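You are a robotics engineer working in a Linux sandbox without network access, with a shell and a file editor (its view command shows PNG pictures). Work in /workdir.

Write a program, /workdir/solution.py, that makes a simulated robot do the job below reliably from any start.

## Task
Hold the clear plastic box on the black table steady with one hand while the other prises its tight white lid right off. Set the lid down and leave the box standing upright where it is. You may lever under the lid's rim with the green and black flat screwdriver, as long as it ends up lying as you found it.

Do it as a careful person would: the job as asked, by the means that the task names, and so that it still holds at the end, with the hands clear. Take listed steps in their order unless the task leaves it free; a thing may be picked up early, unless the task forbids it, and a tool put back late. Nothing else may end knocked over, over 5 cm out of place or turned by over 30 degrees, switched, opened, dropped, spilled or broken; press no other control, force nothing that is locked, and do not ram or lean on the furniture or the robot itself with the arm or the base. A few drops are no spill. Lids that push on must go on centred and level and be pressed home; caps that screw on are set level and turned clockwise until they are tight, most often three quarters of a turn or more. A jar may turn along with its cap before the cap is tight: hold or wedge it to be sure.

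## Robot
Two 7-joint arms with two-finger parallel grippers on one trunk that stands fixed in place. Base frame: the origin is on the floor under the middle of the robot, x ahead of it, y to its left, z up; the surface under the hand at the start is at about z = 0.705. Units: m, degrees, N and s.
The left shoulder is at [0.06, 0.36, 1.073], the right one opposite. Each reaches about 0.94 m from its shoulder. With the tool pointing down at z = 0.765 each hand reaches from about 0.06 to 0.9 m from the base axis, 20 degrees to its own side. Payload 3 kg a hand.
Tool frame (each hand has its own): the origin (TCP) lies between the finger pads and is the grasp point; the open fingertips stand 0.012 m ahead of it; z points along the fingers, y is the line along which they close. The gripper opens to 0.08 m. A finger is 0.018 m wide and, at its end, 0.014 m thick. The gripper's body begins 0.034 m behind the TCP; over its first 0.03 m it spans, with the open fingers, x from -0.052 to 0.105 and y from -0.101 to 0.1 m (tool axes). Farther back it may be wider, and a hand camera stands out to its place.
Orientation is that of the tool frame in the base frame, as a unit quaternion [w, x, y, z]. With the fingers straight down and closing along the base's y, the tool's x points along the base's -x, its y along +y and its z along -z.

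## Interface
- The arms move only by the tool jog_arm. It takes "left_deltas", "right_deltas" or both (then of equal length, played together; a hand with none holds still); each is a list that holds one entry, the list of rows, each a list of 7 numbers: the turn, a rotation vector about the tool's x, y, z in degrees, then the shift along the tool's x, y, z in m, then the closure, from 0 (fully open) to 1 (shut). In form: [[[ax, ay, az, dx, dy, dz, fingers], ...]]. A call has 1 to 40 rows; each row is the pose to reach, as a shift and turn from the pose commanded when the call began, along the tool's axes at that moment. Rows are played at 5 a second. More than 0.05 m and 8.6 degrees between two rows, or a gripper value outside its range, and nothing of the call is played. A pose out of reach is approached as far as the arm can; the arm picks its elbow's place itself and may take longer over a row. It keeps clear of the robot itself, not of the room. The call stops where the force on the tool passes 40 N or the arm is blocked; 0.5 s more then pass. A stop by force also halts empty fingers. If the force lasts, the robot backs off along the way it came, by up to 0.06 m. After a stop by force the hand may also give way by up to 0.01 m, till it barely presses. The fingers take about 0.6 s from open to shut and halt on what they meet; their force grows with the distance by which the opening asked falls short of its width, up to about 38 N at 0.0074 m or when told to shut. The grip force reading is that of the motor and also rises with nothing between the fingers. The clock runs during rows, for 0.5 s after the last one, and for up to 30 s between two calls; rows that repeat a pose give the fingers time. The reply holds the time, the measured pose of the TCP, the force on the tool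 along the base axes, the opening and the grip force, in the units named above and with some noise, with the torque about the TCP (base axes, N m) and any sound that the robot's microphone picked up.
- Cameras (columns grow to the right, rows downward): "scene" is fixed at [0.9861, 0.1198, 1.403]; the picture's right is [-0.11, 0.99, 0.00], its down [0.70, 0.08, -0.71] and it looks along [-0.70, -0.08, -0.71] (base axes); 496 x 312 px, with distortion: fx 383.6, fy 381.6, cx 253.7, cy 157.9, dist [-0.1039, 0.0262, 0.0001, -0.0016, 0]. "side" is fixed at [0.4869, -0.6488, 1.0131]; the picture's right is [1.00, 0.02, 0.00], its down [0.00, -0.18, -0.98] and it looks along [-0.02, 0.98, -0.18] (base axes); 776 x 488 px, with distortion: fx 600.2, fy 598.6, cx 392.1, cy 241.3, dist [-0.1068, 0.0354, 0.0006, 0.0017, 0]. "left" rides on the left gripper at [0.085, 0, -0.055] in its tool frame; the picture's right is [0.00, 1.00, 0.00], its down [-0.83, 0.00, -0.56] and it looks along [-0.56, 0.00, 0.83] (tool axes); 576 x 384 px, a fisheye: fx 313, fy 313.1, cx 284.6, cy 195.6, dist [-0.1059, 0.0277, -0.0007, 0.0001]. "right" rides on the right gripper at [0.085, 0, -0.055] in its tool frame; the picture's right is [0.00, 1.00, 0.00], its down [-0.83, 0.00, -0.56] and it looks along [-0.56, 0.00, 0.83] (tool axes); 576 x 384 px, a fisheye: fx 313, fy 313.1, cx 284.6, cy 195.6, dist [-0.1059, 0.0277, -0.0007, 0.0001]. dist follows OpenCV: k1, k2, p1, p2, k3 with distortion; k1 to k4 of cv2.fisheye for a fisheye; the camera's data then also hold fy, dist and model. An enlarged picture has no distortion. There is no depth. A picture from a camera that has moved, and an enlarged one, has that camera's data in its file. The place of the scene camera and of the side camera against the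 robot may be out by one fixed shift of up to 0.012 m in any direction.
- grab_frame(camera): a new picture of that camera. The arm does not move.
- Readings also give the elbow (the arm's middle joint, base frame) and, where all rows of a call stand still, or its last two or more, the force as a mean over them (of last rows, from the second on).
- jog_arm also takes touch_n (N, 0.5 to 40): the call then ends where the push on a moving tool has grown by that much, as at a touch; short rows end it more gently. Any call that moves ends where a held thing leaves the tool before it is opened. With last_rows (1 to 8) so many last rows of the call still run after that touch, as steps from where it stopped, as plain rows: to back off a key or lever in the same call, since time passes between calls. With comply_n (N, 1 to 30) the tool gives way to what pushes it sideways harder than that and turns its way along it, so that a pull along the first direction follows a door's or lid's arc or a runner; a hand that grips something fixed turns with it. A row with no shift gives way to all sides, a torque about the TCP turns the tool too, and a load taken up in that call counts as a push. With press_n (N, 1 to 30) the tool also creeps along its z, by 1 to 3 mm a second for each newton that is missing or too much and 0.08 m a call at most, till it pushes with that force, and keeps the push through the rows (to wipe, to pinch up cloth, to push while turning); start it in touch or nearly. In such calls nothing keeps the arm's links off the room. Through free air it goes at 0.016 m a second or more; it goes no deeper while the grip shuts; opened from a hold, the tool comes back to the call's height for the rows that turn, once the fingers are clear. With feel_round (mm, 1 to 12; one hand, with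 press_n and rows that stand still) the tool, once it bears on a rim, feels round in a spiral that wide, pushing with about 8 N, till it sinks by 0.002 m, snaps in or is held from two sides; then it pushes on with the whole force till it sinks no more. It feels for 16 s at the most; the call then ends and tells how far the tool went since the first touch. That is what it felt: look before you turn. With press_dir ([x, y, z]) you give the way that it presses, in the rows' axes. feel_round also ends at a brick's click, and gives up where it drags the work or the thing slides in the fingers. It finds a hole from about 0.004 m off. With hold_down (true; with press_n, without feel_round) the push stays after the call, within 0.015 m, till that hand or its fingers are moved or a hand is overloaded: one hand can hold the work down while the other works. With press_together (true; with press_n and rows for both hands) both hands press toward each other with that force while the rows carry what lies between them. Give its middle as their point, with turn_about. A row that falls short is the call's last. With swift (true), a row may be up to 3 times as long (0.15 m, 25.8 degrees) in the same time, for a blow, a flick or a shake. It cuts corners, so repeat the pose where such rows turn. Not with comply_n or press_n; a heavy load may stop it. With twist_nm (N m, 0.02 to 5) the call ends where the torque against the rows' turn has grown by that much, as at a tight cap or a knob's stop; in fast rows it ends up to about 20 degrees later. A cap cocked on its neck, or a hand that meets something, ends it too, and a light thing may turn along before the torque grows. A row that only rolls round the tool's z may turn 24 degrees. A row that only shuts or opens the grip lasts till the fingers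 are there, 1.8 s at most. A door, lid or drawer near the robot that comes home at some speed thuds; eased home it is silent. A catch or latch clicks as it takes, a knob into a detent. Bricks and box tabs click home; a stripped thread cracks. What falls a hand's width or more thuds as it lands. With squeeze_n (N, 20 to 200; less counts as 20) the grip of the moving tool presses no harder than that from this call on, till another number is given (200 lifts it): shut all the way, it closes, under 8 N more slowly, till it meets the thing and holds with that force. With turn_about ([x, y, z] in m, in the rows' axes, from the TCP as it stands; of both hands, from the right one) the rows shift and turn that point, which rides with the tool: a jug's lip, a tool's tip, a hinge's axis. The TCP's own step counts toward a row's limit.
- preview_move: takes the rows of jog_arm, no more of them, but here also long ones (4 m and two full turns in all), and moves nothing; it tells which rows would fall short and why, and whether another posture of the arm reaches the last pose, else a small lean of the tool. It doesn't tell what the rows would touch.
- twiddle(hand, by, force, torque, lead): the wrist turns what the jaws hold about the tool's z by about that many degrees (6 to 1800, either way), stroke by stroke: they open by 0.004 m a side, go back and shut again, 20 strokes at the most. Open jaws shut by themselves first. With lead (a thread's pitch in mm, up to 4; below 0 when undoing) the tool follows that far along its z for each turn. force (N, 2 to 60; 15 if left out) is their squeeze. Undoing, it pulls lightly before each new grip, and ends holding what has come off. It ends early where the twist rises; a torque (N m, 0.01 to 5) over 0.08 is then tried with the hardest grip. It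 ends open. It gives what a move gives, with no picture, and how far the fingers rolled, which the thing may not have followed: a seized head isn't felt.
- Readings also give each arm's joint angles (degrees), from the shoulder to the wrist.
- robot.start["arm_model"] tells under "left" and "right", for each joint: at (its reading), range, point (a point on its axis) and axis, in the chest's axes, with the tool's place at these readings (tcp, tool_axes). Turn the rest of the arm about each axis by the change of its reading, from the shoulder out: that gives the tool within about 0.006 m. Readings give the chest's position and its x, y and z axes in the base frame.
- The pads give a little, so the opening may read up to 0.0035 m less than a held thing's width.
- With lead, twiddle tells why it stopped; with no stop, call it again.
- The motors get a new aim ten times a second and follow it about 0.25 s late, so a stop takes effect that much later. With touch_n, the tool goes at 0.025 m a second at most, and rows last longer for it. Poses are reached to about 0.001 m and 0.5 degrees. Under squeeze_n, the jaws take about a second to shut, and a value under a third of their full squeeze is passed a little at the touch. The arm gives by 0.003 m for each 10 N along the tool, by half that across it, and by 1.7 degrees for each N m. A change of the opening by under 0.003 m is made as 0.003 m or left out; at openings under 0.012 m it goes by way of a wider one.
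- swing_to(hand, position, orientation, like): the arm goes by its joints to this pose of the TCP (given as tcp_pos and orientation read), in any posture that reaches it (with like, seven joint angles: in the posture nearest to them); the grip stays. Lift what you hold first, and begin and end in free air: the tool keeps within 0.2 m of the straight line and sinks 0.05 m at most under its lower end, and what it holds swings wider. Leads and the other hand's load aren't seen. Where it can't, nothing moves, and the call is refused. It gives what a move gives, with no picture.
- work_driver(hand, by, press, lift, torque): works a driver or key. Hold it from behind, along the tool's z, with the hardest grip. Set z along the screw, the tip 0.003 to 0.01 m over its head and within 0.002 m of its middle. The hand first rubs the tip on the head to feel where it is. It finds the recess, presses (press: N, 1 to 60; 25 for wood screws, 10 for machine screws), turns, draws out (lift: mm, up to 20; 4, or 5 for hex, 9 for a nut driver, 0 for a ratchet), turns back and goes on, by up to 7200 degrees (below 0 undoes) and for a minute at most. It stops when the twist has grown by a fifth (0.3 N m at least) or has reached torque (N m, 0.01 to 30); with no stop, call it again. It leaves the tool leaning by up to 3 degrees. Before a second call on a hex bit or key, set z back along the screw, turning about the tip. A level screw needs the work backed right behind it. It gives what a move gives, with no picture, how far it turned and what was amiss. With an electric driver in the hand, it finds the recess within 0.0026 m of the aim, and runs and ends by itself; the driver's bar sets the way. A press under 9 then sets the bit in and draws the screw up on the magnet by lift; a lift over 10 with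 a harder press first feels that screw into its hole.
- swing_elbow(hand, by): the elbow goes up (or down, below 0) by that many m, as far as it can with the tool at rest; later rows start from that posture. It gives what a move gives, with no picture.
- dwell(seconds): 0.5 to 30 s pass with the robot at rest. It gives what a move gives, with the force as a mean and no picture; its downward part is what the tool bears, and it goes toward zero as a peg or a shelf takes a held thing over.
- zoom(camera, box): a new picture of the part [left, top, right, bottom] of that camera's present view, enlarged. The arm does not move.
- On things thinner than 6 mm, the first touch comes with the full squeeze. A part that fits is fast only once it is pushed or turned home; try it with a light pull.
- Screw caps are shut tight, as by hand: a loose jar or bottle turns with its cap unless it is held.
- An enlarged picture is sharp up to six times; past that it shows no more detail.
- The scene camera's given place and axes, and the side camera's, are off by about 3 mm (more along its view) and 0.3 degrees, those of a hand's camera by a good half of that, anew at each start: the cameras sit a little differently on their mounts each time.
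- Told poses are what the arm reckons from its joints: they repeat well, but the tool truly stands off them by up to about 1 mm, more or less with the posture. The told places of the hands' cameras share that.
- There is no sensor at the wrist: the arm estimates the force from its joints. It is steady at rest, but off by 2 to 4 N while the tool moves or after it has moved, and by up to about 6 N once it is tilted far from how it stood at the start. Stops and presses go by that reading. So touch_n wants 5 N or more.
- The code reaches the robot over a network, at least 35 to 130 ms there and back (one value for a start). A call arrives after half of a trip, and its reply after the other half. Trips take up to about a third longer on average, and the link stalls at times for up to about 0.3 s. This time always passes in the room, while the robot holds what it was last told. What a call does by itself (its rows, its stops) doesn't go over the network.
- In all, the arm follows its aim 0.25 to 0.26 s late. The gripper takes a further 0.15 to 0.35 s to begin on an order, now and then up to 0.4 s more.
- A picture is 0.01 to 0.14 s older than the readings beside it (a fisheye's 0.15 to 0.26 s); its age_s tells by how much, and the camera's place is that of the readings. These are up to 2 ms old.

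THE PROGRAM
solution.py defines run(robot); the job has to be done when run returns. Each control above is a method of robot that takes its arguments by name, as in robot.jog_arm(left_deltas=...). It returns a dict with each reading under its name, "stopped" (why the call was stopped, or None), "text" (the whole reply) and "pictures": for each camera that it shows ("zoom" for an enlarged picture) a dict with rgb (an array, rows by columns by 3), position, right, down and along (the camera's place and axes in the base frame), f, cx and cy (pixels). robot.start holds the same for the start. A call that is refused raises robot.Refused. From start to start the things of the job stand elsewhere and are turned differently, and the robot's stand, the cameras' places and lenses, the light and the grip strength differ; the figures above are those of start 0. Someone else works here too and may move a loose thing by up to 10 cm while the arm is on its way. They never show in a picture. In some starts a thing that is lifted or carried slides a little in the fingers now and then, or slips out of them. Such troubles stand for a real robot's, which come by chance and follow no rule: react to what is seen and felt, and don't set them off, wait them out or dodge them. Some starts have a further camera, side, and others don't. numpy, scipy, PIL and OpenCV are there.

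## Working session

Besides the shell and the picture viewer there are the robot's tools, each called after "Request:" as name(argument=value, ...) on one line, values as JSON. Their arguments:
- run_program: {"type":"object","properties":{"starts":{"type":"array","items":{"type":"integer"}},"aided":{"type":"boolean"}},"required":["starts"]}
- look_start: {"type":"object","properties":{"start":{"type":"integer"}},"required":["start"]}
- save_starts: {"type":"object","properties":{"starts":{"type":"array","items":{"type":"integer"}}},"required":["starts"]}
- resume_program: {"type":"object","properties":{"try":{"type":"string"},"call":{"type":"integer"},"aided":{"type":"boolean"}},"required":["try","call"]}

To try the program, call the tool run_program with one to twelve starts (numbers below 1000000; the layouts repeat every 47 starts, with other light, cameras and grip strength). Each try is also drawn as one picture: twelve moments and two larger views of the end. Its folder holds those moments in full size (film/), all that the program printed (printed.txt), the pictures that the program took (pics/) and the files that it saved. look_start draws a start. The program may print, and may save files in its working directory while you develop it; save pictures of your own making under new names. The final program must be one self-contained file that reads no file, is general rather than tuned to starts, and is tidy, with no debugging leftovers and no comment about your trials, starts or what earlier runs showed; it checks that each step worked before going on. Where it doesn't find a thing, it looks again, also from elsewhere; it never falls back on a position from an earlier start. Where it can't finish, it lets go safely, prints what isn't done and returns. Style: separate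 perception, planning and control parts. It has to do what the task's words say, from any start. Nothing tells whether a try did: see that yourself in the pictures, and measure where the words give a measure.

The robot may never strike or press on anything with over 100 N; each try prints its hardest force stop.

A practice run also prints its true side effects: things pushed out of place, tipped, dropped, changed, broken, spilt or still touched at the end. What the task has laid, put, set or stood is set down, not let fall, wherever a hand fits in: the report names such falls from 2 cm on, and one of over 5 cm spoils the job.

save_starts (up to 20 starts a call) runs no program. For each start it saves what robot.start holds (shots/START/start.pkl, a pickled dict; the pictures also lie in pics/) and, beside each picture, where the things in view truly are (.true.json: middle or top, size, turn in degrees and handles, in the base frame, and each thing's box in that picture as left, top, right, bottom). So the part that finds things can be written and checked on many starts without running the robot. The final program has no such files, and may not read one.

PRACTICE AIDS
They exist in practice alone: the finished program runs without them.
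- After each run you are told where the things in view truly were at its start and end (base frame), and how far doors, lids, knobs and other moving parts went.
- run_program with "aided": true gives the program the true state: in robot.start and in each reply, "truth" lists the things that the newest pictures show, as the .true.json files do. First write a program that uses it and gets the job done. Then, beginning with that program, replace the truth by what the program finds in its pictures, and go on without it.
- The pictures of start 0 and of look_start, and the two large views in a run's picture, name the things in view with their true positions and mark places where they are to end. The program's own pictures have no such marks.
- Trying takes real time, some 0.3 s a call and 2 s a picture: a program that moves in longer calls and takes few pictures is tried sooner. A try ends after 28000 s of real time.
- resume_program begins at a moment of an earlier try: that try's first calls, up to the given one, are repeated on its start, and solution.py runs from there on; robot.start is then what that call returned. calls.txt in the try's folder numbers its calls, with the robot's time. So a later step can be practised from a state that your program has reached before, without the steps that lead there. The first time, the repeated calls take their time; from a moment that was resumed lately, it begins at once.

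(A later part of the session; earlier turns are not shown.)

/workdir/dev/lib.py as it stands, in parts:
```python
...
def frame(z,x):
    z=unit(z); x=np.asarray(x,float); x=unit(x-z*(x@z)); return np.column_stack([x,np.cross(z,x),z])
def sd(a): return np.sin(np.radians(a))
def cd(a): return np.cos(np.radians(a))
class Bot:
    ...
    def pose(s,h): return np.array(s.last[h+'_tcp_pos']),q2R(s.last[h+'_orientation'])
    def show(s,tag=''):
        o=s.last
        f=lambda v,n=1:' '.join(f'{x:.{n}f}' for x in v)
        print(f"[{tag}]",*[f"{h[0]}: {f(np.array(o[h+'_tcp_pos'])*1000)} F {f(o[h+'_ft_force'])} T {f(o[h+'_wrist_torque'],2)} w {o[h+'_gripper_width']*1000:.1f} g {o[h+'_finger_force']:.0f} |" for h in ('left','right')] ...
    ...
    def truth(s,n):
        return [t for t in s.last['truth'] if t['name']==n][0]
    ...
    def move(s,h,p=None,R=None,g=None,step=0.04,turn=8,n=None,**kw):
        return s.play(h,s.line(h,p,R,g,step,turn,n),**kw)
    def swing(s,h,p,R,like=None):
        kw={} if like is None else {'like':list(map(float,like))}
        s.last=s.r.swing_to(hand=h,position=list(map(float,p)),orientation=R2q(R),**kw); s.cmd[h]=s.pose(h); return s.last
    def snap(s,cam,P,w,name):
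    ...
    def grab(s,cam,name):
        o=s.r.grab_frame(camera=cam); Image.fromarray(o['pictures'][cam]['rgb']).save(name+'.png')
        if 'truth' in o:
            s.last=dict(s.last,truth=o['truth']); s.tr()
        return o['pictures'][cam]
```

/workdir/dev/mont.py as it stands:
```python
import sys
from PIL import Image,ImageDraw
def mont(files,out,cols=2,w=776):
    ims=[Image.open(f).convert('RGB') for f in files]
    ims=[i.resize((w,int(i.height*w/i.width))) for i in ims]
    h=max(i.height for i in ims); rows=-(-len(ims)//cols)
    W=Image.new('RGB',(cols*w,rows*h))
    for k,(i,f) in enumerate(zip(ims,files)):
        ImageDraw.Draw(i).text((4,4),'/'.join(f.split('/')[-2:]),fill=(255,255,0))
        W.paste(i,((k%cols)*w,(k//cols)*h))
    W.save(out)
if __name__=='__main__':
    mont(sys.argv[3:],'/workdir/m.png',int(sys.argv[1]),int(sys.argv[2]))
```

Request:
run_program(starts=[0], aided=true)

```text
start 0: the program ran to its end; ended at 33 s after 33 calls; force stops 0; side effects: parts box is still touched; picture: runs/006_start0/film.png
truly, at the start (base frame, m): lidded parts box middle [0.545, 0.1, 0.735], turned -180.0 degrees; right brass pad middle [0.666, 0.316, 0.749], slid to 0.0 (shut 0.0, open 0.0); left brass pad middle [0.666, 0.36, 0.749], slid to 0.0 (shut 0.0, open 0.0); test button middle [0.706, 0.357, 0.752], slid to -0.0 (shut 0.0, open 0.003); tester relay base middle [0.7, 0.402, 0.76], slid to 0.0 (shut 0.0, open 0.0); flat screwdriver middle [0.55, 0.35, 0.72], turned 90.0 degrees; tester dial middle [0.666, 0.454, 0.757], turned to 0.0 degrees (shut 0.0, open 80.0); nine volt battery middle [0.736, 0.452, 0.773], turned 90.0 degrees; relay tester middle [0.7, 0.39, 0.726], turned 90.0 degrees; lid middle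 [0.545, 0.1, 0.764], turned -180.0 degrees; board wire middle [0.833, -0.131, 0.77], turned 90.0 degrees; plug-in relay middle [0.835, -0.183, 0.767], turned 90.0 degrees; battery holder middle [0.736, 0.452, 0.753], slid to 0.0 (shut 0.0, open 0.0); short clear terminal cover middle [0.821, -0.127, 0.75], turned 90.0 degrees; yellow wire length middle [0.845, -0.104, 0.767], turned to 0.0 degrees (shut 0.0, open 110.0); black wire length middle [0.853, -0.146, 0.762], turned to -0.0 degrees (shut 0.0, open 110.0)
truly, at the end (base frame, m): lidded parts box middle [0.545, 0.1, 0.738], turned -180.0 degrees; lid middle [0.545, 0.108, 0.773], turned 179.0 degrees; flat screwdriver middle [0.55, 0.35, 0.72], turned 90.0 degrees; right brass pad middle [0.666, 0.316, 0.749], slid to 0.0 (shut 0.0, open 0.0); blue wire length middle [0.793, 0.135, 0.707], turned to 0.0 degrees (shut 0.0, open 110.0); left brass pad middle [0.666, 0.36, 0.749], slid to 0.0 (shut 0.0, open 0.0); black wire length middle [0.804, 0.072, 0.707], turned to 0.0 degrees (shut 0.0, open 110.0); blue wire length middle [0.818, 0.11, 0.707], turned to 0.0 degrees (shut 0.0, open 110.0); test button middle [0.706, 0.357, 0.752], slid to -0.0 (shut 0.0, open 0.003); black wire length middle [0.831, 0.049, 0.709], turned to 0.0 degrees (shut 0.0, open 110.0); black wire length middle [0.832, 0.055, 0.707], turned to 0.0 degrees (shut 0.0, open 110.0); yellow wire length middle [0.837, 0.151, 0.707], turned to 0.0 degrees (shut 0.0, open 110.0); fork lead middle [0.844, 0.085, 0.706], turned 90.0 degrees; relay tester middle [0.7, 0.39, 0.726], turned 90.0 degrees; tester relay base middle [0.7, 0.402, 0.76], slid to 0.0 (shut 0.0, open 0.0); black wire length middle [0.858, 0.029, 0.707], turned to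 -0.0 degrees (shut 0.0, open 110.0)
truly, parts that move: right brass pad slides from 0 (shut) to 0 (open) mm: 0 at the start, 0 to 0 on the way, 0 at the end; left brass pad slides from 0 (shut) to 0 (open) mm: 0 at the start, 0 to 0 on the way, 0 at the end; test button slides from 0 (shut) to 3 (open) mm: -0 at the start, -0 to -0 on the way, -0 at the end; tester relay base slides from 0 (shut) to 0 (open) mm: 0 at the start, 0 to 0 on the way, 0 at the end; tester dial turns from 0 (shut) to 80 (open) degrees: 0 at the start, 0 to 0 on the way, 0 at the end; battery holder slides from 0 (shut) to 0 (open) mm: 0 at the start, 0 to 0 on the way, 0 at the end; yellow wire length turns from 0 (shut) to 110 (open) degrees: 0 at the start, 0 to 0 on the way, 0 at the end; black wire length turns from 0 (shut) to 110 (open) degrees: -0 at the start, -0 to -0 on the way, -0 at the end
0.22 w 79.9 g 0 |  lidd [545, 100, 737] y-180 t2 lid [545, 101, 769] y180 t4
[0.763] l: 480.9 99.9 734.2 F 0.5 1.5 0.4 T 0.15 0.11 -0.29 w 76.5 g 38 | r: 503.0 66.3 802.7 F -0.2 0.3 -2.0 T 0.08 0.13 -0.18 w 79.9 g 0 |  lidd [545, 100, 737] y-180 t2 lid [545, 101, 769] y180 t4
[0.765] l: 481.1 99.9 735.0 F 0.4 2.3 4.3 T 0.00 0.07 -0.32 w 76.5 g 38 | r: 502.7 66.2 803.7 F 0.5 0.2 -5.2 T 0.11 0.12 -0.09 w 79.9 g 0 |  lidd [545, 100, 738] y-180 t2 lid [545, 101, 770] y180 t4
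[0.767] l: 481.3 100.1 735.7 F 0.5 2.3 6.4 T -0.13 -0.08 -0.30 w 76.5 g 38 | r: 502.8 66.3 804.9 F 0.1 -0.6 -9.2 T 0.24 0.02 -0.18 w 79.9 g 0 |  lidd [545, 100, 739] y-180 t2 lid [545, 101, 771] y180 t4
[0.769] l: 481.3 100.0 736.2 F 0.5 2.2 7.9 T -0.18 -0.09 -0.29 w 76.5 g 37 | r: 502.7 66.9 806.8 F -0.2 1.1 -11.0 T 0.22 0.06 -0.19 w 79.9 g 0 |  lidd [545, 100, 740] y-180 t3 lid [545, 102, 772] y180 t5
[0.771] l: 481.6 99.9 736.8 F 0.6 2.4 9.1 T -0.24 -0.09 -0.29 w 76.5 g 37 | r: 502.7 67.2 808.6 F 0.5 0.4 -11.7 T 0.24 0.11 -0.12 w 79.9 g 0 |  lidd [545, 100, 741] y-180 t4 lid [545, 102, 773] y180 t6
[0.773] l: 481.7 99.6 737.1 F 0.6 2.1 9.7 T -0.26 -0.12 -0.32 w 76.5 g 38 | r: 502.8 66.8 810.2 F 0.9 0.9 -12.0 T 0.21 0.12 -0.08 w 79.9 g 1 |  lidd [545, 100, 742] y-180 t5 lid [545, 102, 774] y180 t7
[0.775] l: 481.8 99.6 737.3 F 0.8 1.7 10.5 T -0.27 -0.12 -0.28 w 76.5 g 38 | r: 502.7 66.7 812.0 F 0.6 1.8 -14.7 T 0.33 0.13 -0.09 w 79.9 g 0 |  lidd [546, 100, 743] y-180 t6 lid [545, 103, 775] y180 t7
[0.777] l: 481.2 100.1 733.1 F 0.8 0.0 -2.4 T 0.26 0.15 -0.33 w 76.5 g 38 | r: 503.0 67.0 817.5 F 1.1 1.8 0.1 T 0.22 0.20 0.11 w 79.9 g 0 |  lidd [545, 100, 738] y-180 t5 lid [545, 108, 773] y179 t14
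[0.779] l: 481.2 100.1 733.3 F 0.7 0.0 -2.3 T 0.26 0.15 -0.33 w 76.5 g 38 | r: 502.7 66.9 819.3 F -0.5 2.8 0.3 T 0.18 0.04 -0.01 w 79.9 g 0 |  lidd [545, 100, 738] y-180 t5 lid [545, 108, 773] y179 t14
[0.781] l: 481.2 100.0 733.3 F 0.7 0.0 -2.4 T 0.26 0.14 -0.32 w 76.5 g 38 | r: 502.8 66.8 821.5 F 0.7 3.9 -0.4 T 0.09 0.04 0.04 w 79.9 g 0 |  lidd [545, 100, 738] y-180 t5 lid [545, 108, 773] y179 t14
[0.783] l: 481.1 100.1 733.3 F 0.6 0.0 -2.2 T 0.28 0.12 -0.32 w 76.5 g 38 | r: 502.6 66.8 822.6 F 0.2 1.7 -1.1 T 0.29 0.01 -0.03 w 79.9 g 0 |  lidd [545, 100, 738] y-180 t5 lid [545, 108, 773] y179 t14
[0.785] l: 481.2 100.1 733.3 F 0.7 -0.1 -2.2 T 0.28 0.13 -0.32 w 76.5 g 38 | r: 502.6 66.3 825.5 F -1.3 2.8 -0.1 T 0.18 -0.04 -0.09 w 79.9 g 0 |  lidd [545, 100, 738] y-180 t5 lid [545, 108, 773] y179 t14
```

```bash
cd /workdir; head -11 runs/006_start0/printed.txt; cd runs/006_start0; python3 ../../dev/mont.py 3 576 a1.png a2.png b02.png b08.png b14.png a3.png
```

```text
[in] l: 481.0 100.1 733.6 F -0.3 -0.3 -3.2 T 0.17 -0.04 0.03 w 79.9 g 0 | r: 614.7 -153.3 1004.1 F 1.4 0.2 -0.1 T -0.06 0.22 -0.09 w 79.9 g 0 |  lidd [545, 100, 735] y-180 t0 lid [545, 100, 764] y-180 t0
[grip] l: 481.1 100.1 733.7 F -0.5 -0.1 -3.2 T 0.20 -0.01 0.02 w 76.5 g 39 | r: 614.6 -153.3 1004.1 F 1.4 0.2 0.0 T -0.05 0.21 -0.08 w 79.9 g 0 |  lidd [545, 100, 735] y-180 t0 lid [545, 100, 764] y-180 t0
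[pre] l: 481.1 100.0 733.7 F -0.1 -0.2 -0.7 T 0.31 0.13 -0.07 w 76.5 g 38 | r: 544.6 39.0 788.6 F 0.8 1.1 1.4 T 0.02 0.10 0.22 w 79.9 g 0 |  lidd [545, 100, 735] y-180 t0 lid [545, 100, 764] y-180 t0
[pre2] l: 481.1 100.1 733.6 F 0.3 0.5 -1.6 T 0.25 0.15 -0.02 w 76.5 g 38 | r: 502.4 39.0 789.4 F -0.2 2.9 2.4 T 0.11 0.23 0.07 w 79.9 g 0 |  lidd [545, 100, 735] y-180 t0 lid [545, 100, 764] y-180 t0
[under] l: 481.0 100.1 733.6 F -0.2 0.5 -1.5 T 0.21 0.12 -0.09 w 76.5 g 38 | r: 502.9 66.1 789.6 F 0.6 2.1 1.5 T 0.02 0.24 0.05 w 79.9 g 0 |  lidd [545, 100, 735] y-180 t0 lid [545, 100, 764] y-180 t0
[0.753] l: 481.1 100.0 733.7 F 0.0 0.8 -1.3 T 0.19 0.12 -0.11 w 76.5 g 39 | r: 502.3 66.7 793.5 F -0.2 2.1 -1.1 T 0.18 0.21 -0.13 w 79.9 g 0 |  lidd [545, 100, 735] y-180 t0 lid [545, 100, 764] y-180 t0
[0.755] l: 481.0 100.2 734.3 F 0.4 1.8 1.4 T 0.00 0.17 -0.18 w 76.5 g 38 | r: 502.4 66.8 794.6 F -0.2 2.7 -4.3 T 0.23 0.13 -0.14 w 79.9 g 0 |  lidd [545, 100, 736] y-180 t0 lid [545, 100, 765] y-180 t0
[0.757] l: 481.2 99.9 734.8 F 0.1 2.1 4.2 T -0.16 0.14 -0.20 w 76.5 g 38 | r: 502.5 66.8 795.7 F -1.5 2.5 -5.9 T 0.16 0.05 -0.25 w 79.9 g 0 |  lidd [545, 100, 737] y-180 t1 lid [545, 101, 766] y-180 t1
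[0.759] l: 481.3 100.0 735.9 F -1.3 2.5 6.4 T -0.32 -0.07 -0.18 w 76.5 g 38 | r: 502.2 66.8 797.1 F -0.2 2.1 -8.1 T 0.16 0.08 -0.18 w 79.9 g 0 |  lidd [545, 100, 738] y-180 t1 lid [545, 101, 767] y-180 t1
[0.761] l: 480.6 99.9 733.8 F -0.3 1.4 0.2 T 0.13 0.19 -0.25 w 76.5 g 37 | r: 502.8 67.2 801.6 F -0.6 2.0 0.0 T -0.11 -0.03 -0.22 w 79.9 g 0 |  lidd [545, 100, 737] y-180 t2 lid [545, 101, 769] y180 t4
[0.763] l: 480.9 99.9 734.2 F 0.5 1.5 0.4 T 0.15 0.11 -0.29 w 76.5 g 38 | r: 503.0 66.3 802.7 F -0.2 0.3 -2.0 T 0.08 0.13 -0.18 w 79.9 g 0 |  lidd [545, 100, 737] y-180 t2 lid [545, 101, 769] y180 t4
```

View /workdir/m.png

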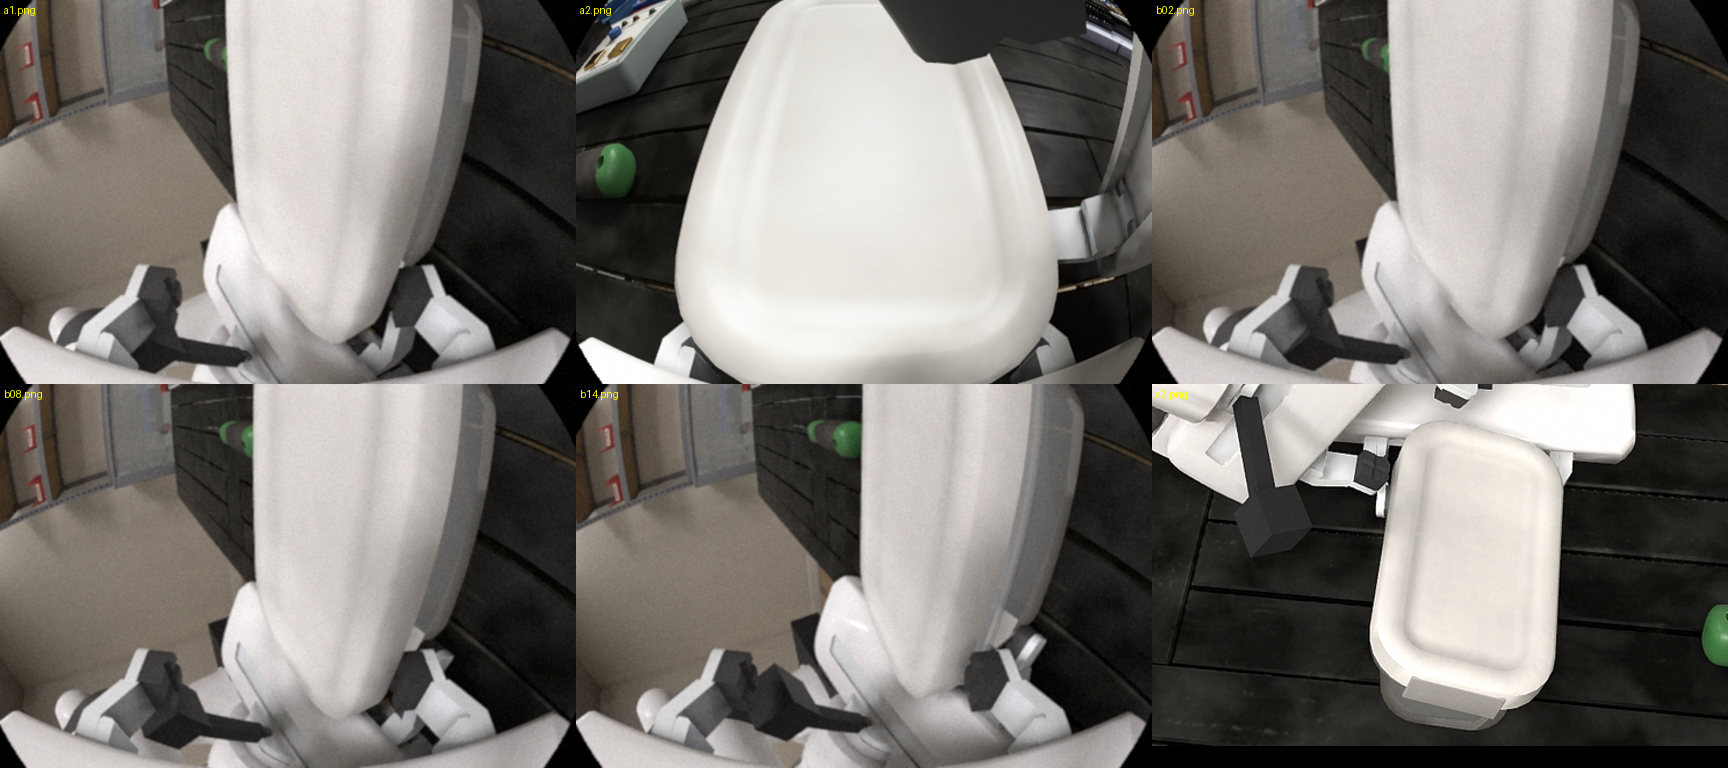

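```bash
cd /workdir; cat > dev/e4.py <<'E'
def run(robot):
    B=Bot(robot)
    c=np.array(B.truth('lid')['centre']); bx,by=c[:2]
    pitch=28
    R=frame([cd(pitch),0,-sd(pitch)],[0,0,1])
    o=B.swing('left',[bx-0.14,by,0.86],R,like=[70,42,-25,135,-130,44,5])
    o=B.move('left',[bx-0.115,by,0.735],R)
    B.move('left',[bx-0.0635,by,0.735],R,step=0.005); B.show('in')
    B.move('left',g=1); B.show('grip')
    B.move('left',[bx-0.0635,by,0.731]); B.show('press')
    p=30; x=bx-0.048
    R=frame([0,cd(p),-sd(p)],[1,0,0])
    def tcp(tip): return np.array(tip)-R@np.array([0,0.04,0.012])
    def tip():
        P,Q=B.pose('right'); return P+Q@np.array([0,B.last['right_gripper_width']/2,0.012])
    o=B.swing('right',tcp([bx,by-0.12,0.85]),R,like=[-30,85,58,119,-35,0,-155])
    B.move('right',tcp([x,by-0.06,0.763]),R); B.show('pre')
    B.move('right',tcp([x,by-0.04,0.763]),R,step=0.001,touch_n=5); B.show('touch'); print(tip()-c, B.last['text'][:300])
    B.move('right',tcp([x,by-0.055,0.763]),R)
    B.move('right',tcp([x,by-0.055,0.749]),R); B.show('pre2')
    B.move('right',tcp([x,by-0.042,0.749]),R,step=0.005); B.show('under')
    top=0
    for i,z in enumerate(np.arange(0.753,0.775,0.0015)):
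        B.move('right',tcp([x,by-0.042,z]),R); B.show(round(z,4))
        f=-B.last['right_ft_force'][2]; top=max(top,f)
        if f<top-4: print(B.last['text'],[k for k in B.last]); break
    B.grab('right','a1'); B.show()
    B.move('right',tcp([x,by-0.042,0.749]),R,step=0.004)
    B.move('right',tcp([x,by-0.07,0.749]),R)
    B.grab('right','a2'); B.show()
E
cat dev/lib.py dev/e4.py > solution.py
```

```text
(no output)
```

Request:
run_program(starts=[0], aided=true)

```text
start 0: the program ran to its end; ended at 30 s after 23 calls; force stops 0; side effects: parts box is still touched; picture: runs/007_start0/film.png
truly, at the start (base frame, m): lidded parts box middle [0.545, 0.1, 0.735], turned -180.0 degrees; right brass pad middle [0.666, 0.316, 0.749], slid to 0.0 (shut 0.0, open 0.0); left brass pad middle [0.666, 0.36, 0.749], slid to 0.0 (shut 0.0, open 0.0); test button middle [0.706, 0.357, 0.752], slid to -0.0 (shut 0.0, open 0.003); tester relay base middle [0.7, 0.402, 0.76], slid to 0.0 (shut 0.0, open 0.0); flat screwdriver middle [0.55, 0.35, 0.72], turned 90.0 degrees; tester dial middle [0.666, 0.454, 0.757], turned to 0.0 degrees (shut 0.0, open 80.0); nine volt battery middle [0.736, 0.452, 0.773], turned 90.0 degrees; relay tester middle [0.7, 0.39, 0.726], turned 90.0 degrees; lid middle [0.545, 0.1, 0.764], turned -180.0 degrees; board wire middle [0.833, -0.131, 0.77], turned 90.0 degrees; plug-in relay middle [0.835, -0.183, 0.767], turned 90.0 degrees; battery holder middle [0.736, 0.452, 0.753], slid to 0.0 (shut 0.0, open 0.0); short clear terminal cover middle [0.821, -0.127, 0.75], turned 90.0 degrees; yellow wire length middle [0.845, -0.104, 0.767], turned to 0.0 degrees (shut 0.0, open 110.0); black wire length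 middle [0.853, -0.146, 0.762], turned to -0.0 degrees (shut 0.0, open 110.0)
truly, at the end (base frame, m): lidded parts box middle [0.545, 0.099, 0.736], turned -180.0 degrees; lid middle [0.545, 0.101, 0.767], turned 180.0 degrees; flat screwdriver middle [0.55, 0.35, 0.72], turned 90.0 degrees; right brass pad middle [0.666, 0.316, 0.749], slid to 0.0 (shut 0.0, open 0.0); blue wire length middle [0.793, 0.135, 0.707], turned to 0.0 degrees (shut 0.0, open 110.0); left brass pad middle [0.666, 0.36, 0.749], slid to 0.0 (shut 0.0, open 0.0); black wire length middle [0.804, 0.072, 0.707], turned to 0.0 degrees (shut 0.0, open 110.0); blue wire length middle [0.818, 0.11, 0.707], turned to 0.0 degrees (shut 0.0, open 110.0); test button middle [0.706, 0.357, 0.752], slid to -0.0 (shut 0.0, open 0.003); black wire length middle [0.831, 0.049, 0.709], turned to 0.0 degrees (shut 0.0, open 110.0); black wire length middle [0.832, 0.055, 0.707], turned to 0.0 degrees (shut 0.0, open 110.0); fork lead middle [0.844, 0.085, 0.706], turned 90.0 degrees; yellow wire length middle [0.837, 0.151, 0.707], turned to 0.0 degrees (shut 0.0, open 110.0); relay tester middle [0.7, 0.39, 0.726], turned 90.0 degrees; short clear terminal cover middle [0.821, -0.127, 0.75], turned 90.0 degrees; eighth rear relay base middle [0.835, -0.098, 0.738], slid to -0.0 (shut 0.0, open 0.0)
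truly, parts that move: right brass pad slides from 0 (shut) to 0 (open) mm: 0 at the start, 0 to 0 on the way, 0 at the end; left brass pad slides from 0 (shut) to 0 (open) mm: 0 at the start, 0 to 0 on the way, 0 at the end; test button slides from 0 (shut) to 3 (open) mm: -0 at the start, -0 to -0 on the way, -0 at the end; tester relay base slides from 0 (shut) to 0 (open) mm: 0 at the start, 0 to 0 on the way, 0 at the end; tester dial turns from 0 (shut) to 80 (open) degrees: 0 at the start, 0 to 0 on the way, 0 at the end; battery holder slides from 0 (shut) to 0 (open) mm: 0 at the start, 0 to 0 on the way, 0 at the end; yellow wire length turns from 0 (shut) to 110 (open) degrees: 0 at the start, 0 to 0 on the way, 0 at the end; black wire length turns from 0 (shut) to 110 (open) degrees: -0 at the start, -0 to -0 on the way, -0 at the end
 lid [544, 100, 766] y-180 t1
[0.759] l: 481.4 99.6 736.4 F -0.7 4.8 3.8 T -0.28 -0.03 -0.35 w 76.8 g 38 | r: 498.0 66.6 796.5 F 1.7 0.9 -7.4 T 0.17 -0.06 0.12 w 79.9 g 0 |  lidd [545, 100, 737] y-180 t1 lid [545, 100, 767] y-180 t1
[0.7605] l: 481.0 99.3 736.4 F -1.5 3.7 4.5 T -0.29 -0.07 -0.36 w 76.8 g 38 | r: 497.6 66.7 797.7 F 1.7 -0.6 -9.2 T 0.44 -0.11 0.06 w 79.9 g 0 |  lidd [545, 99, 738] y-180 t2 lid [545, 100, 767] y-180 t2
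[0.762] l: 481.1 99.4 736.6 F -0.7 4.1 4.7 T -0.32 -0.06 -0.32 w 76.8 g 37 | r: 497.7 66.8 798.8 F 1.7 -1.0 -9.4 T 0.45 0.01 0.13 w 79.9 g 0 |  lidd [545, 99, 738] y-180 t2 lid [545, 101, 768] y-180 t2
[0.7635] l: 480.9 98.9 735.7 F 0.3 3.3 1.5 T -0.07 0.01 -0.32 w 76.8 g 38 | r: 496.8 67.8 802.5 F 1.5 1.8 -4.8 T 0.16 0.17 0.01 w 79.9 g 0 |  lidd [544, 99, 738] y180 t2 lid [544, 100, 770] y180 t4
time_s: 27.7
left_tcp_pos: [0.4809, 0.0989, 0.7357]
left_orientation: [0.003, 0.854, 0.003, 0.52]
left_ft_force: [0.3, 3.3, 1.5]
left_wrist_torque: [-0.07, 0.01, -0.32]
left_gripper_width: 0.0768
left_finger_force: 37.5
left_joint angles: [70.9, 40.2, -25.1, 135.8, -131.7, 46.1, 6.8]
left_elbow: [0.1791, 0.125, 1.2662]
right_tcp_pos: [0.4968, 0.0678, 0.8025]
right_orientation: [-0.501, 0.865, -0.002, -0.003]
right_ft_force: [1.5, 1.8, -4.8]
right_wrist_torque: [0.16, 0.17, 0.01]
right_gripper_width: 0.0799
right_finger_force: 0.1
right_joint angles: [-29.6, 79.9, 57.5, 124.9, -38.9, -5.2, -148.9]
right_elbow: [0.3721, -0.457, 1.085]
right joints allow a turn about the tool's z of: [360.0, -90.0]
chest position: [0.0001, -0.0001, 1.0732]
chest axes: [[1.0, 0.0, 0.0], [0.0, 1.0, 0.0], [0.0, 0.0, 1.0]]
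heard: pop ['stopped', 'text', 'time_s', 'left_tcp_pos', 'left_orientation', 'left_ft_force', 'left_wrist_torque', 'left_gripper_width', 'left_finger_force', 'left_joint angles', 'left_elbow', 'right_tcp_pos', 'right_orientation', 'right_ft_force', 'right_wrist_torque', 'right_gripper_width', 'right_finger_force', 'right_joint angles', 'right_elbow', "right joints allow a turn about the tool's z of", 'chest position', 'chest axes', 'heard', 'truth', 'pictures']
[] l: 480.9 98.9 735.7 F 0.3 3.3 1.5 T -0.07 0.01 -0.32 w 76.8 g 38 | r: 496.8 67.8 802.5 F 1.5 1.8 -4.8 T 0.16 0.17 0.01 w 79.9 g 0 |  lidd [544, 99, 738] y180 t2 lid [544, 100, 770] y180 t4
[] l: 481.6 99.3 734.6 F 0.9 2.0 -4.4 T 0.05 -0.08 -0.35 w 76.8 g 37 | r: 496.4 40.1 789.5 F -1.0 2.5 0.3 T 0.04 0.06 0.10 w 79.9 g 0 |  lidd [545, 99, 736] y-180 t2 lid [545, 101, 767] y180 t2
```

```bash
cd /workdir; d=$(ls -d runs/* | tail -1); echo $d; grep '^\[' $d/printed.txt | cut -c1-330 | head -14; tail -3 $d/calls.txt
```

```text
runs/007_start0
[in] l: 481.3 99.5 734.6 F -0.7 0.8 -2.5 T 0.18 0.07 -0.08 w 79.9 g 0 | r: 614.6 -153.3 1004.1 F 1.5 1.4 0.5 T -0.16 0.20 0.03 w 79.9 g 0 |  lidd [545, 100, 735] y-180 t0 lid [545, 100, 764] y-180 t0
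[grip] l: 480.9 99.4 734.6 F -0.7 0.9 -2.7 T 0.19 0.05 -0.09 w 76.8 g 38 | r: 614.6 -153.3 1004.1 F 1.2 1.3 0.8 T -0.13 0.13 0.01 w 79.9 g 0 |  lidd [545, 100, 735] y-180 t0 lid [545, 100, 764] y-180 t0
[press] l: 481.0 99.3 734.6 F -2.5 2.5 7.0 T 0.31 -0.04 -0.07 w 76.8 g 38 | r: 614.4 -153.3 1004.2 F 1.3 1.4 0.7 T -0.13 0.16 0.01 w 79.9 g 0 |  lidd [545, 100, 735] y-180 t0 lid [545, 100, 764] y-180 t0
[pre] l: 481.1 99.1 734.5 F -2.5 0.9 8.8 T 0.37 -0.14 -0.04 w 76.8 g 38 | r: 497.5 49.2 802.4 F -1.0 2.4 1.8 T -0.05 0.08 0.00 w 79.9 g 0 |  lidd [545, 99, 735] y-180 t0 lid [545, 99, 764] y-180 t0
[touch] l: 481.2 99.2 734.4 F -0.8 2.5 -3.2 T 0.11 0.03 -0.23 w 76.8 g 38 | r: 497.3 59.9 803.0 F 0.6 2.3 0.3 T 0.15 0.24 0.03 w 79.9 g 0 | stopped in row 13 (right hand): the force on the tool changed by as much as was asked; the commanded pose now lies on the row's line, as far along as the tool got lidd [545, 99, 735] y-180 t
[-0.0476 -0.0499 -0.0016] time_s: 19.1
[pre2] l: 481.2 99.0 734.4 F -1.6 2.9 -3.2 T 0.09 0.04 -0.32 w 76.8 g 38 | r: 496.1 54.9 789.3 F -0.6 1.9 0.3 T 0.19 -0.04 0.14 w 79.9 g 0 |  lidd [545, 99, 735] y-180 t0 lid [545, 99, 764] y-180 t0
[under] l: 481.5 101.4 734.5 F 0.3 7.3 -2.1 T 0.06 0.18 -0.24 w 76.8 g 38 | r: 498.3 65.1 789.9 F 0.7 -4.3 2.8 T -0.25 -0.17 0.20 w 79.9 g 0 |  lidd [545, 102, 735] y-180 t0 lid [545, 102, 764] y-180 t0
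[0.753] l: 481.0 100.4 734.7 F -0.6 4.6 -1.1 T 0.20 0.15 -0.20 w 76.8 g 38 | r: 497.6 67.4 793.1 F 0.7 -0.7 0.6 T 0.24 -0.07 0.01 w 79.9 g 0 |  lidd [545, 101, 735] y-180 t0 lid [545, 101, 764] y-180 t0
[0.7545] l: 481.0 100.0 734.9 F 0.3 4.5 -1.5 T 0.01 0.21 -0.21 w 76.8 g 38 | r: 497.5 66.9 793.5 F 0.8 -1.3 -1.7 T 0.22 -0.01 0.07 w 79.9 g 0 |  lidd [545, 100, 735] y-180 t0 lid [545, 100, 765] y-180 t0
[0.756] l: 481.1 100.0 735.4 F -0.5 5.3 0.8 T -0.11 0.13 -0.36 w 76.8 g 38 | r: 497.4 67.0 794.7 F -0.6 -0.2 -4.9 T 0.28 -0.08 -0.04 w 79.9 g 0 |  lidd [545, 100, 736] y-180 t0 lid [545, 100, 765] y-180 t0
[0.7575] l: 481.1 99.7 735.9 F -1.1 5.2 3.0 T -0.21 0.14 -0.41 w 76.8 g 38 | r: 497.4 66.7 795.4 F 0.5 -0.2 -7.1 T 0.40 -0.12 0.02 w 79.9 g 0 |  lidd [544, 100, 737] y-180 t1 lid [544, 100, 766] y-180 t1
[0.759] l: 481.4 99.6 736.4 F -0.7 4.8 3.8 T -0.28 -0.03 -0.35 w 76.8 g 38 | r: 498.0 66.6 796.5 F 1.7 0.9 -7.4 T 0.17 -0.06 0.12 w 79.9 g 0 |  lidd [545, 100, 737] y-180 t1 lid [545, 100, 767] y-180 t1
[0.7605] l: 481.0 99.3 736.4 F -1.5 3.7 4.5 T -0.29 -0.07 -0.36 w 76.8 g 38 | r: 497.6 66.7 797.7 F 1.7 -0.6 -9.2 T 0.44 -0.11 0.06 w 79.9 g 0 |  lidd [545, 99, 738] y-180 t2 lid [545, 100, 767] y-180 t2
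21 29.2 s jog_arm
22 30.1 s jog_arm
23 30.2 s grab_frame
```

```bash
cd /workdir; cat > dev/e5.py <<'E'
def run(robot):
    B=Bot(robot)
    bx,by=0.545,0.0995
    B.move('left',g=0,n=4); B.move('left',[bx-0.0635,by,0.735]); B.move('left',g=1); 
    B.grab('left','a0'); B.show('regrip')
    p=37; x=bx
    R=frame([0,cd(p),-sd(p)],[1,0,0])
    def tcp(tip,w,R=R): return np.array(tip)-R@np.array([0,w/2,0.012])
    def tip():
        P,Q=B.pose('right'); return P+Q@np.array([0,B.last['right_gripper_width']/2,0.012])
    B.move('right',tcp([x,by-0.075,0.764],0.08),R)
    B.move('right',tcp([x,by-0.056,0.764],0.04),R,g=0.5,n=6); B.show('pre')
    B.move('right',tcp([x,by-0.04,0.764],0.04),R,step=0.001,touch_n=5); B.show('touch'); print(tip()-[bx,by,0])
    ys=tip()[1]
    B.move('right',tcp([x,ys-0.004,0.764],0.04),R)
    P=tcp([x,ys+0.003,0.756],0.026)
    B.move('right',P-[0,0.006,0],R); B.move('right',P,R,step=0.003); B.grab('right','a1'); B.show('ready')
    B.move('right',g=1); B.grab('right','a2'); B.show('pinch'); print(tip()-[bx,by,0])
    for i in range(1,9):
        B.move('right',P+[0,0.0001*i*i,0.004*i],R); B.grab('right',f'b{i}'); B.show(i); print(tip()-[bx,by,0],B.last.get('heard'))
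    B.snap('scene',[bx,by,0.76],0.16,f'a3')
E
cat dev/lib.py dev/e5.py > solution.py
```

```text
(no output)
```

Request:
resume_program(try="007_start0", call=23, aided=true)

```text
start 0: the program crashed; ended at 51 s after 29 calls; force stops 0; side effects: parts box/cap is still touched; picture: runs/008_start0/film.png
truly, at the start (base frame, m): lidded parts box middle [0.545, 0.1, 0.735], turned -180.0 degrees; right brass pad middle [0.666, 0.316, 0.749], slid to 0.0 (shut 0.0, open 0.0); left brass pad middle [0.666, 0.36, 0.749], slid to 0.0 (shut 0.0, open 0.0); test button middle [0.706, 0.357, 0.752], slid to -0.0 (shut 0.0, open 0.003); tester relay base middle [0.7, 0.402, 0.76], slid to 0.0 (shut 0.0, open 0.0); flat screwdriver middle [0.55, 0.35, 0.72], turned 90.0 degrees; tester dial middle [0.666, 0.454, 0.757], turned to 0.0 degrees (shut 0.0, open 80.0); nine volt battery middle [0.736, 0.452, 0.773], turned 90.0 degrees; relay tester middle [0.7, 0.39, 0.726], turned 90.0 degrees; lid middle [0.545, 0.1, 0.764], turned -180.0 degrees; board wire middle [0.833, -0.131, 0.77], turned 90.0 degrees; plug-in relay middle [0.835, -0.183, 0.767], turned 90.0 degrees; battery holder middle [0.736, 0.452, 0.753], slid to 0.0 (shut 0.0, open 0.0); short clear terminal cover middle [0.821, -0.127, 0.75], turned 90.0 degrees; yellow wire length middle [0.845, -0.104, 0.767], turned to 0.0 degrees (shut 0.0, open 110.0); black wire length middle [0.853, -0.146, 0.762], turned to -0.0 degrees (shut 0.0, open 110.0)
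truly, at the end (base frame, m): lidded parts box middle [0.553, 0.101, 0.745], turned 180.0 degrees; lid middle [0.547, 0.11, 0.802], turned 178.0 degrees; flat screwdriver middle [0.55, 0.35, 0.72], turned 90.0 degrees; blue wire length middle [0.793, 0.135, 0.707], turned to 0.0 degrees (shut 0.0, open 110.0); black wire length middle [0.804, 0.072, 0.707], turned to 0.0 degrees (shut 0.0, open 110.0); right brass pad middle [0.666, 0.316, 0.749], slid to 0.0 (shut 0.0, open 0.0); blue wire length middle [0.818, 0.11, 0.707], turned to 0.0 degrees (shut 0.0, open 110.0); black wire length middle [0.831, 0.049, 0.709], turned to 0.0 degrees (shut 0.0, open 110.0); black wire length middle [0.832, 0.055, 0.707], turned to 0.0 degrees (shut 0.0, open 110.0); fork lead middle [0.844, 0.085, 0.706], turned 90.0 degrees; left brass pad middle [0.666, 0.36, 0.749], slid to 0.0 (shut 0.0, open 0.0); yellow wire length middle [0.837, 0.151, 0.707], turned to 0.0 degrees (shut 0.0, open 110.0); black wire length middle [0.858, 0.029, 0.707], turned to -0.0 degrees (shut 0.0, open 110.0); black wire length middle [0.866, 0.055, 0.709], turned to 0.0 degrees (shut 0.0, open 110.0); yellow wire length middle [0.867, 0.019, 0.713], turned to 0.0 degrees (shut 0.0, open 110.0); eighth rear relay base middle [0.835, -0.098, 0.738], slid to -0.0 (shut 0.0, open 0.0)
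truly, parts that move: right brass pad slides from 0 (shut) to 0 (open) mm: 0 at the start, 0 to 0 on the way, 0 at the end; left brass pad slides from 0 (shut) to 0 (open) mm: 0 at the start, 0 to 0 on the way, 0 at the end; test button slides from 0 (shut) to 3 (open) mm: -0 at the start, -0 to -0 on the way, -0 at the end; tester relay base slides from 0 (shut) to 0 (open) mm: 0 at the start, 0 to 0 on the way, 0 at the end; tester dial turns from 0 (shut) to 80 (open) degrees: 0 at the start, 0 to 0 on the way, 0 at the end; battery holder slides from 0 (shut) to 0 (open) mm: 0 at the start, 0 to 0 on the way, 0 at the end; yellow wire length turns from 0 (shut) to 110 (open) degrees: 0 at the start, 0 to 0 on the way, 0 at the end; black wire length turns from 0 (shut) to 110 (open) degrees: -0 at the start, -0 to -0 on the way, -0 at the end
 g 38 |  lidd [545, 101, 736] y-180 t0 lid [545, 102, 768] y-180 t2
[-0.0002 -0.0415  0.759 ]
[1] l: 481.7 101.1 735.4 F 0.8 3.3 0.5 T -0.09 -0.04 -0.10 w 76.8 g 38 | r: 544.4 53.8 777.0 F 1.0 0.9 -3.8 T -0.06 -0.16 0.07 w 19.0 g 38 |  lidd [545, 102, 739] y-179 t3 lid [545, 102, 772] y-180 t2
[-0.0006 -0.0418  0.7622] None
[2] l: 481.9 101.2 736.3 F -0.6 4.3 3.8 T -0.36 -0.15 -0.13 w 76.8 g 38 | r: 544.1 54.2 780.0 F -0.3 -1.0 -7.5 T 0.09 -0.39 0.18 w 19.0 g 38 |  lidd [546, 102, 741] y-179 t4 lid [544, 103, 774] y-179 t2
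[-0.0008 -0.0414  0.7652] None
[3] l: 482.3 101.0 736.7 F 0.5 5.0 5.4 T -0.39 -0.16 -0.16 w 76.8 g 38 | r: 543.8 54.8 783.4 F -2.3 -2.8 -9.9 T 0.40 -0.40 0.08 w 19.0 g 38 |  lidd [546, 102, 743] y-179 t6 lid [544, 103, 778] y-179 t2
[-0.0011 -0.0408  0.7686] None
[4] l: 482.6 101.0 737.3 F 0.3 4.9 5.9 T -0.45 -0.20 -0.36 w 76.5 g 38 | r: 543.7 55.4 787.2 F -1.4 0.2 -9.7 T 0.11 -0.36 0.32 w 19.0 g 38 |  lidd [546, 102, 745] y-179 t7 lid [544, 104, 781] y-179 t2
[-0.0012 -0.0402  0.7724] None
[5] l: 483.0 101.1 737.8 F 0.3 4.8 8.0 T -0.39 -0.24 -0.22 w 76.5 g 37 | r: 543.7 56.4 790.0 F -1.5 -0.2 -11.9 T -0.01 -0.45 0.37 w 19.0 g 38 |  lidd [546, 102, 747] y-179 t8 lid [544, 105, 784] y-179 t3
[-0.0012 -0.0393  0.7752] None
[6] l: 482.8 101.2 738.8 F 1.3 4.5 11.4 T -0.53 -0.28 -0.14 w 76.8 g 37 | r: 543.6 57.1 792.6 F -2.8 -1.9 -15.8 T 0.01 -0.52 0.11 w 19.4 g 38 |  lidd [546, 102, 749] y-179 t10 lid [543, 105, 786] y-179 t4
[-0.0012 -0.0388  0.7776] None
[7] l: 482.8 101.3 738.8 F 1.4 5.1 11.6 T -0.55 -0.21 -0.27 w 76.5 g 37 | r: 542.7 58.4 797.3 F -1.2 -0.3 -15.3 T -0.19 -0.53 0.30 w 19.7 g 38 |  lidd [547, 103, 753] y-179 t12 lid [543, 107, 789] y-179 t6
[-0.0021 -0.0376  0.7822] None
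[8] l: 480.7 101.2 735.5 F 1.0 -0.6 -4.3 T 0.38 -0.05 -0.07 w 66.6 g 0 | r: 545.1 61.3 809.9 F 0.1 1.3 2.9 T -0.20 0.07 -0.12 w 19.4 g 38 |  lidd [553, 100, 747] y179 t11 lid [547, 110, 802] y178 t7
[ 0.0003 -0.0345  0.7949] None
Traceback (most recent call last):
  File "solution.py", line 86, in run
    B.snap('scene',[bx,by,0.76],0.16,f'a3')
    ~~~~~~^^^^^^^^^^^^^^^^^^^^^^^^^^^^^^^^^
  File "solution.py", line 53, in snap
    p=s.r.start['pictures'][cam] if cam in('side','scene') else None
      ~~~~~~~~~~~~~~~~~~~~~^^^^^
KeyError: 'scene'
```

```bash
cd /workdir; d=$(ls -d runs/* | tail -1); echo $d; head -9 $d/printed.txt | cut -c1-360; cd $d; python3 ../../dev/mont.py 3 576 a1.png a2.png b2.png b5.png b8.png a3.png
```

```text
runs/008_start0
[regrip] l: 481.6 99.4 734.6 F 0.6 2.2 -3.4 T 0.04 -0.17 -0.34 w 76.8 g 38 | r: 496.6 39.9 789.5 F -1.0 2.7 0.4 T 0.03 0.05 0.08 w 79.9 g 0 |  lidd [545, 99, 735] y180 t0 lid [545, 99, 766] y179 t0
[pre] l: 481.6 99.4 734.6 F 0.6 2.3 -3.4 T 0.08 -0.15 -0.33 w 76.8 g 39 | r: 545.1 45.8 786.8 F -1.9 3.1 -1.3 T 0.03 0.04 -0.02 w 40.1 g 0 |  lidd [545, 99, 735] y180 t0 lid [545, 99, 766] y179 t0
[touch] l: 481.6 100.9 734.7 F 0.0 1.6 -1.5 T 0.07 0.04 -0.16 w 76.8 g 38 | r: 545.9 55.3 786.6 F -0.1 0.6 1.7 T -0.14 0.18 0.05 w 40.1 g 0 | stopped in row 13 (right hand): the force on the tool changed by as much as was asked; the commanded pose now lies on the row's line, as far along as the tool got lidd [545, 101, 735] y-180 t0 lid [545, 102, 766] y-180
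[ 0.0009 -0.0468  0.7634]
[ready] l: 481.6 100.8 734.6 F 0.0 0.9 -1.7 T 0.13 -0.03 -0.22 w 76.8 g 38 | r: 544.7 54.4 774.2 F -0.9 3.7 0.8 T -0.26 -0.20 -0.04 w 40.1 g 0 |  lidd [545, 101, 735] y-180 t0 lid [545, 102, 766] y-180 t0
[pinch] l: 481.5 100.9 734.7 F 0.3 2.0 -2.2 T 0.03 -0.01 -0.23 w 76.8 g 38 | r: 544.8 54.0 773.8 F -0.3 1.3 0.7 T -0.08 -0.20 0.05 w 19.0 g 38 |  lidd [545, 101, 736] y-180 t0 lid [545, 102, 768] y-180 t2
[-0.0002 -0.0415  0.759 ]
[1] l: 481.7 101.1 735.4 F 0.8 3.3 0.5 T -0.09 -0.04 -0.10 w 76.8 g 38 | r: 544.4 53.8 777.0 F 1.0 0.9 -3.8 T -0.06 -0.16 0.07 w 19.0 g 38 |  lidd [545, 102, 739] y-179 t3 lid [545, 102, 772] y-180 t2
[-0.0006 -0.0418  0.7622] NoneTraceback (most recent call last):
  File "/workdir/runs/008_start0/../../dev/mont.py", line 13, in <module>
    mont(sys.argv[3:],'/workdir/m.png',int(sys.argv[1]),int(sys.argv[2]))
    ~~~~^^^^^^^^^^^^^^^^^^^^^^^^^^^^^^^^^^^^^^^^^^^^^^^^^^^^^^^^^^^^^^^^^
  File "/workdir/runs/008_start0/../../dev/mont.py", line 4, in mont
    ims=[Image.open(f).convert('RGB') for f in files]
         ~~~~~~~~~~^^^
    fp = builtins.open(filename, "rb")
FileNotFoundError: [Errno 2] No such file or directory: 'a3.png'
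```

View /workdir/m.png

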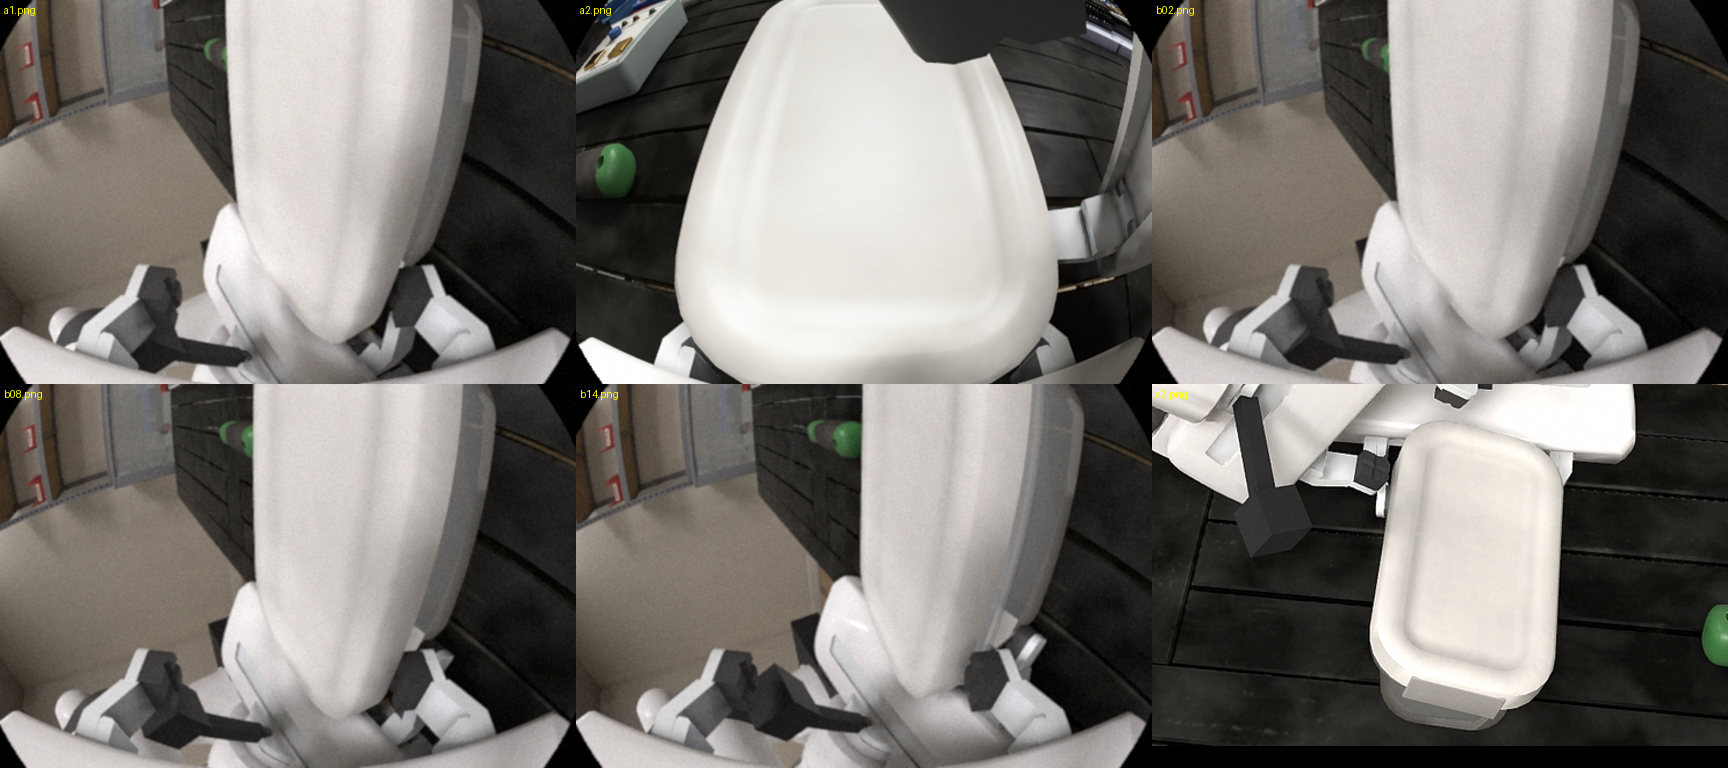

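```bash
cd /workdir; cd runs/008_start0; ls . film; python3 ../../dev/mont.py 3 576 a1.png a2.png b2.png b5.png b7.png b8.png
```

```text
.:
a0.png
a1.png
a2.png
b1.png
b2.png
b3.png
b4.png
b5.png
b6.png
b7.png
b8.png
calls.txt
film
film.png
pics
printed.txt
solution.py

film:
00_0s.png
01_8s.png
02_15s.png
03_15s.png
04_20s.png
05_25s.png
06_32s.png
07_37s.png
08_43s.png
09_43s.png
10_48s.png
11_51s.png
```

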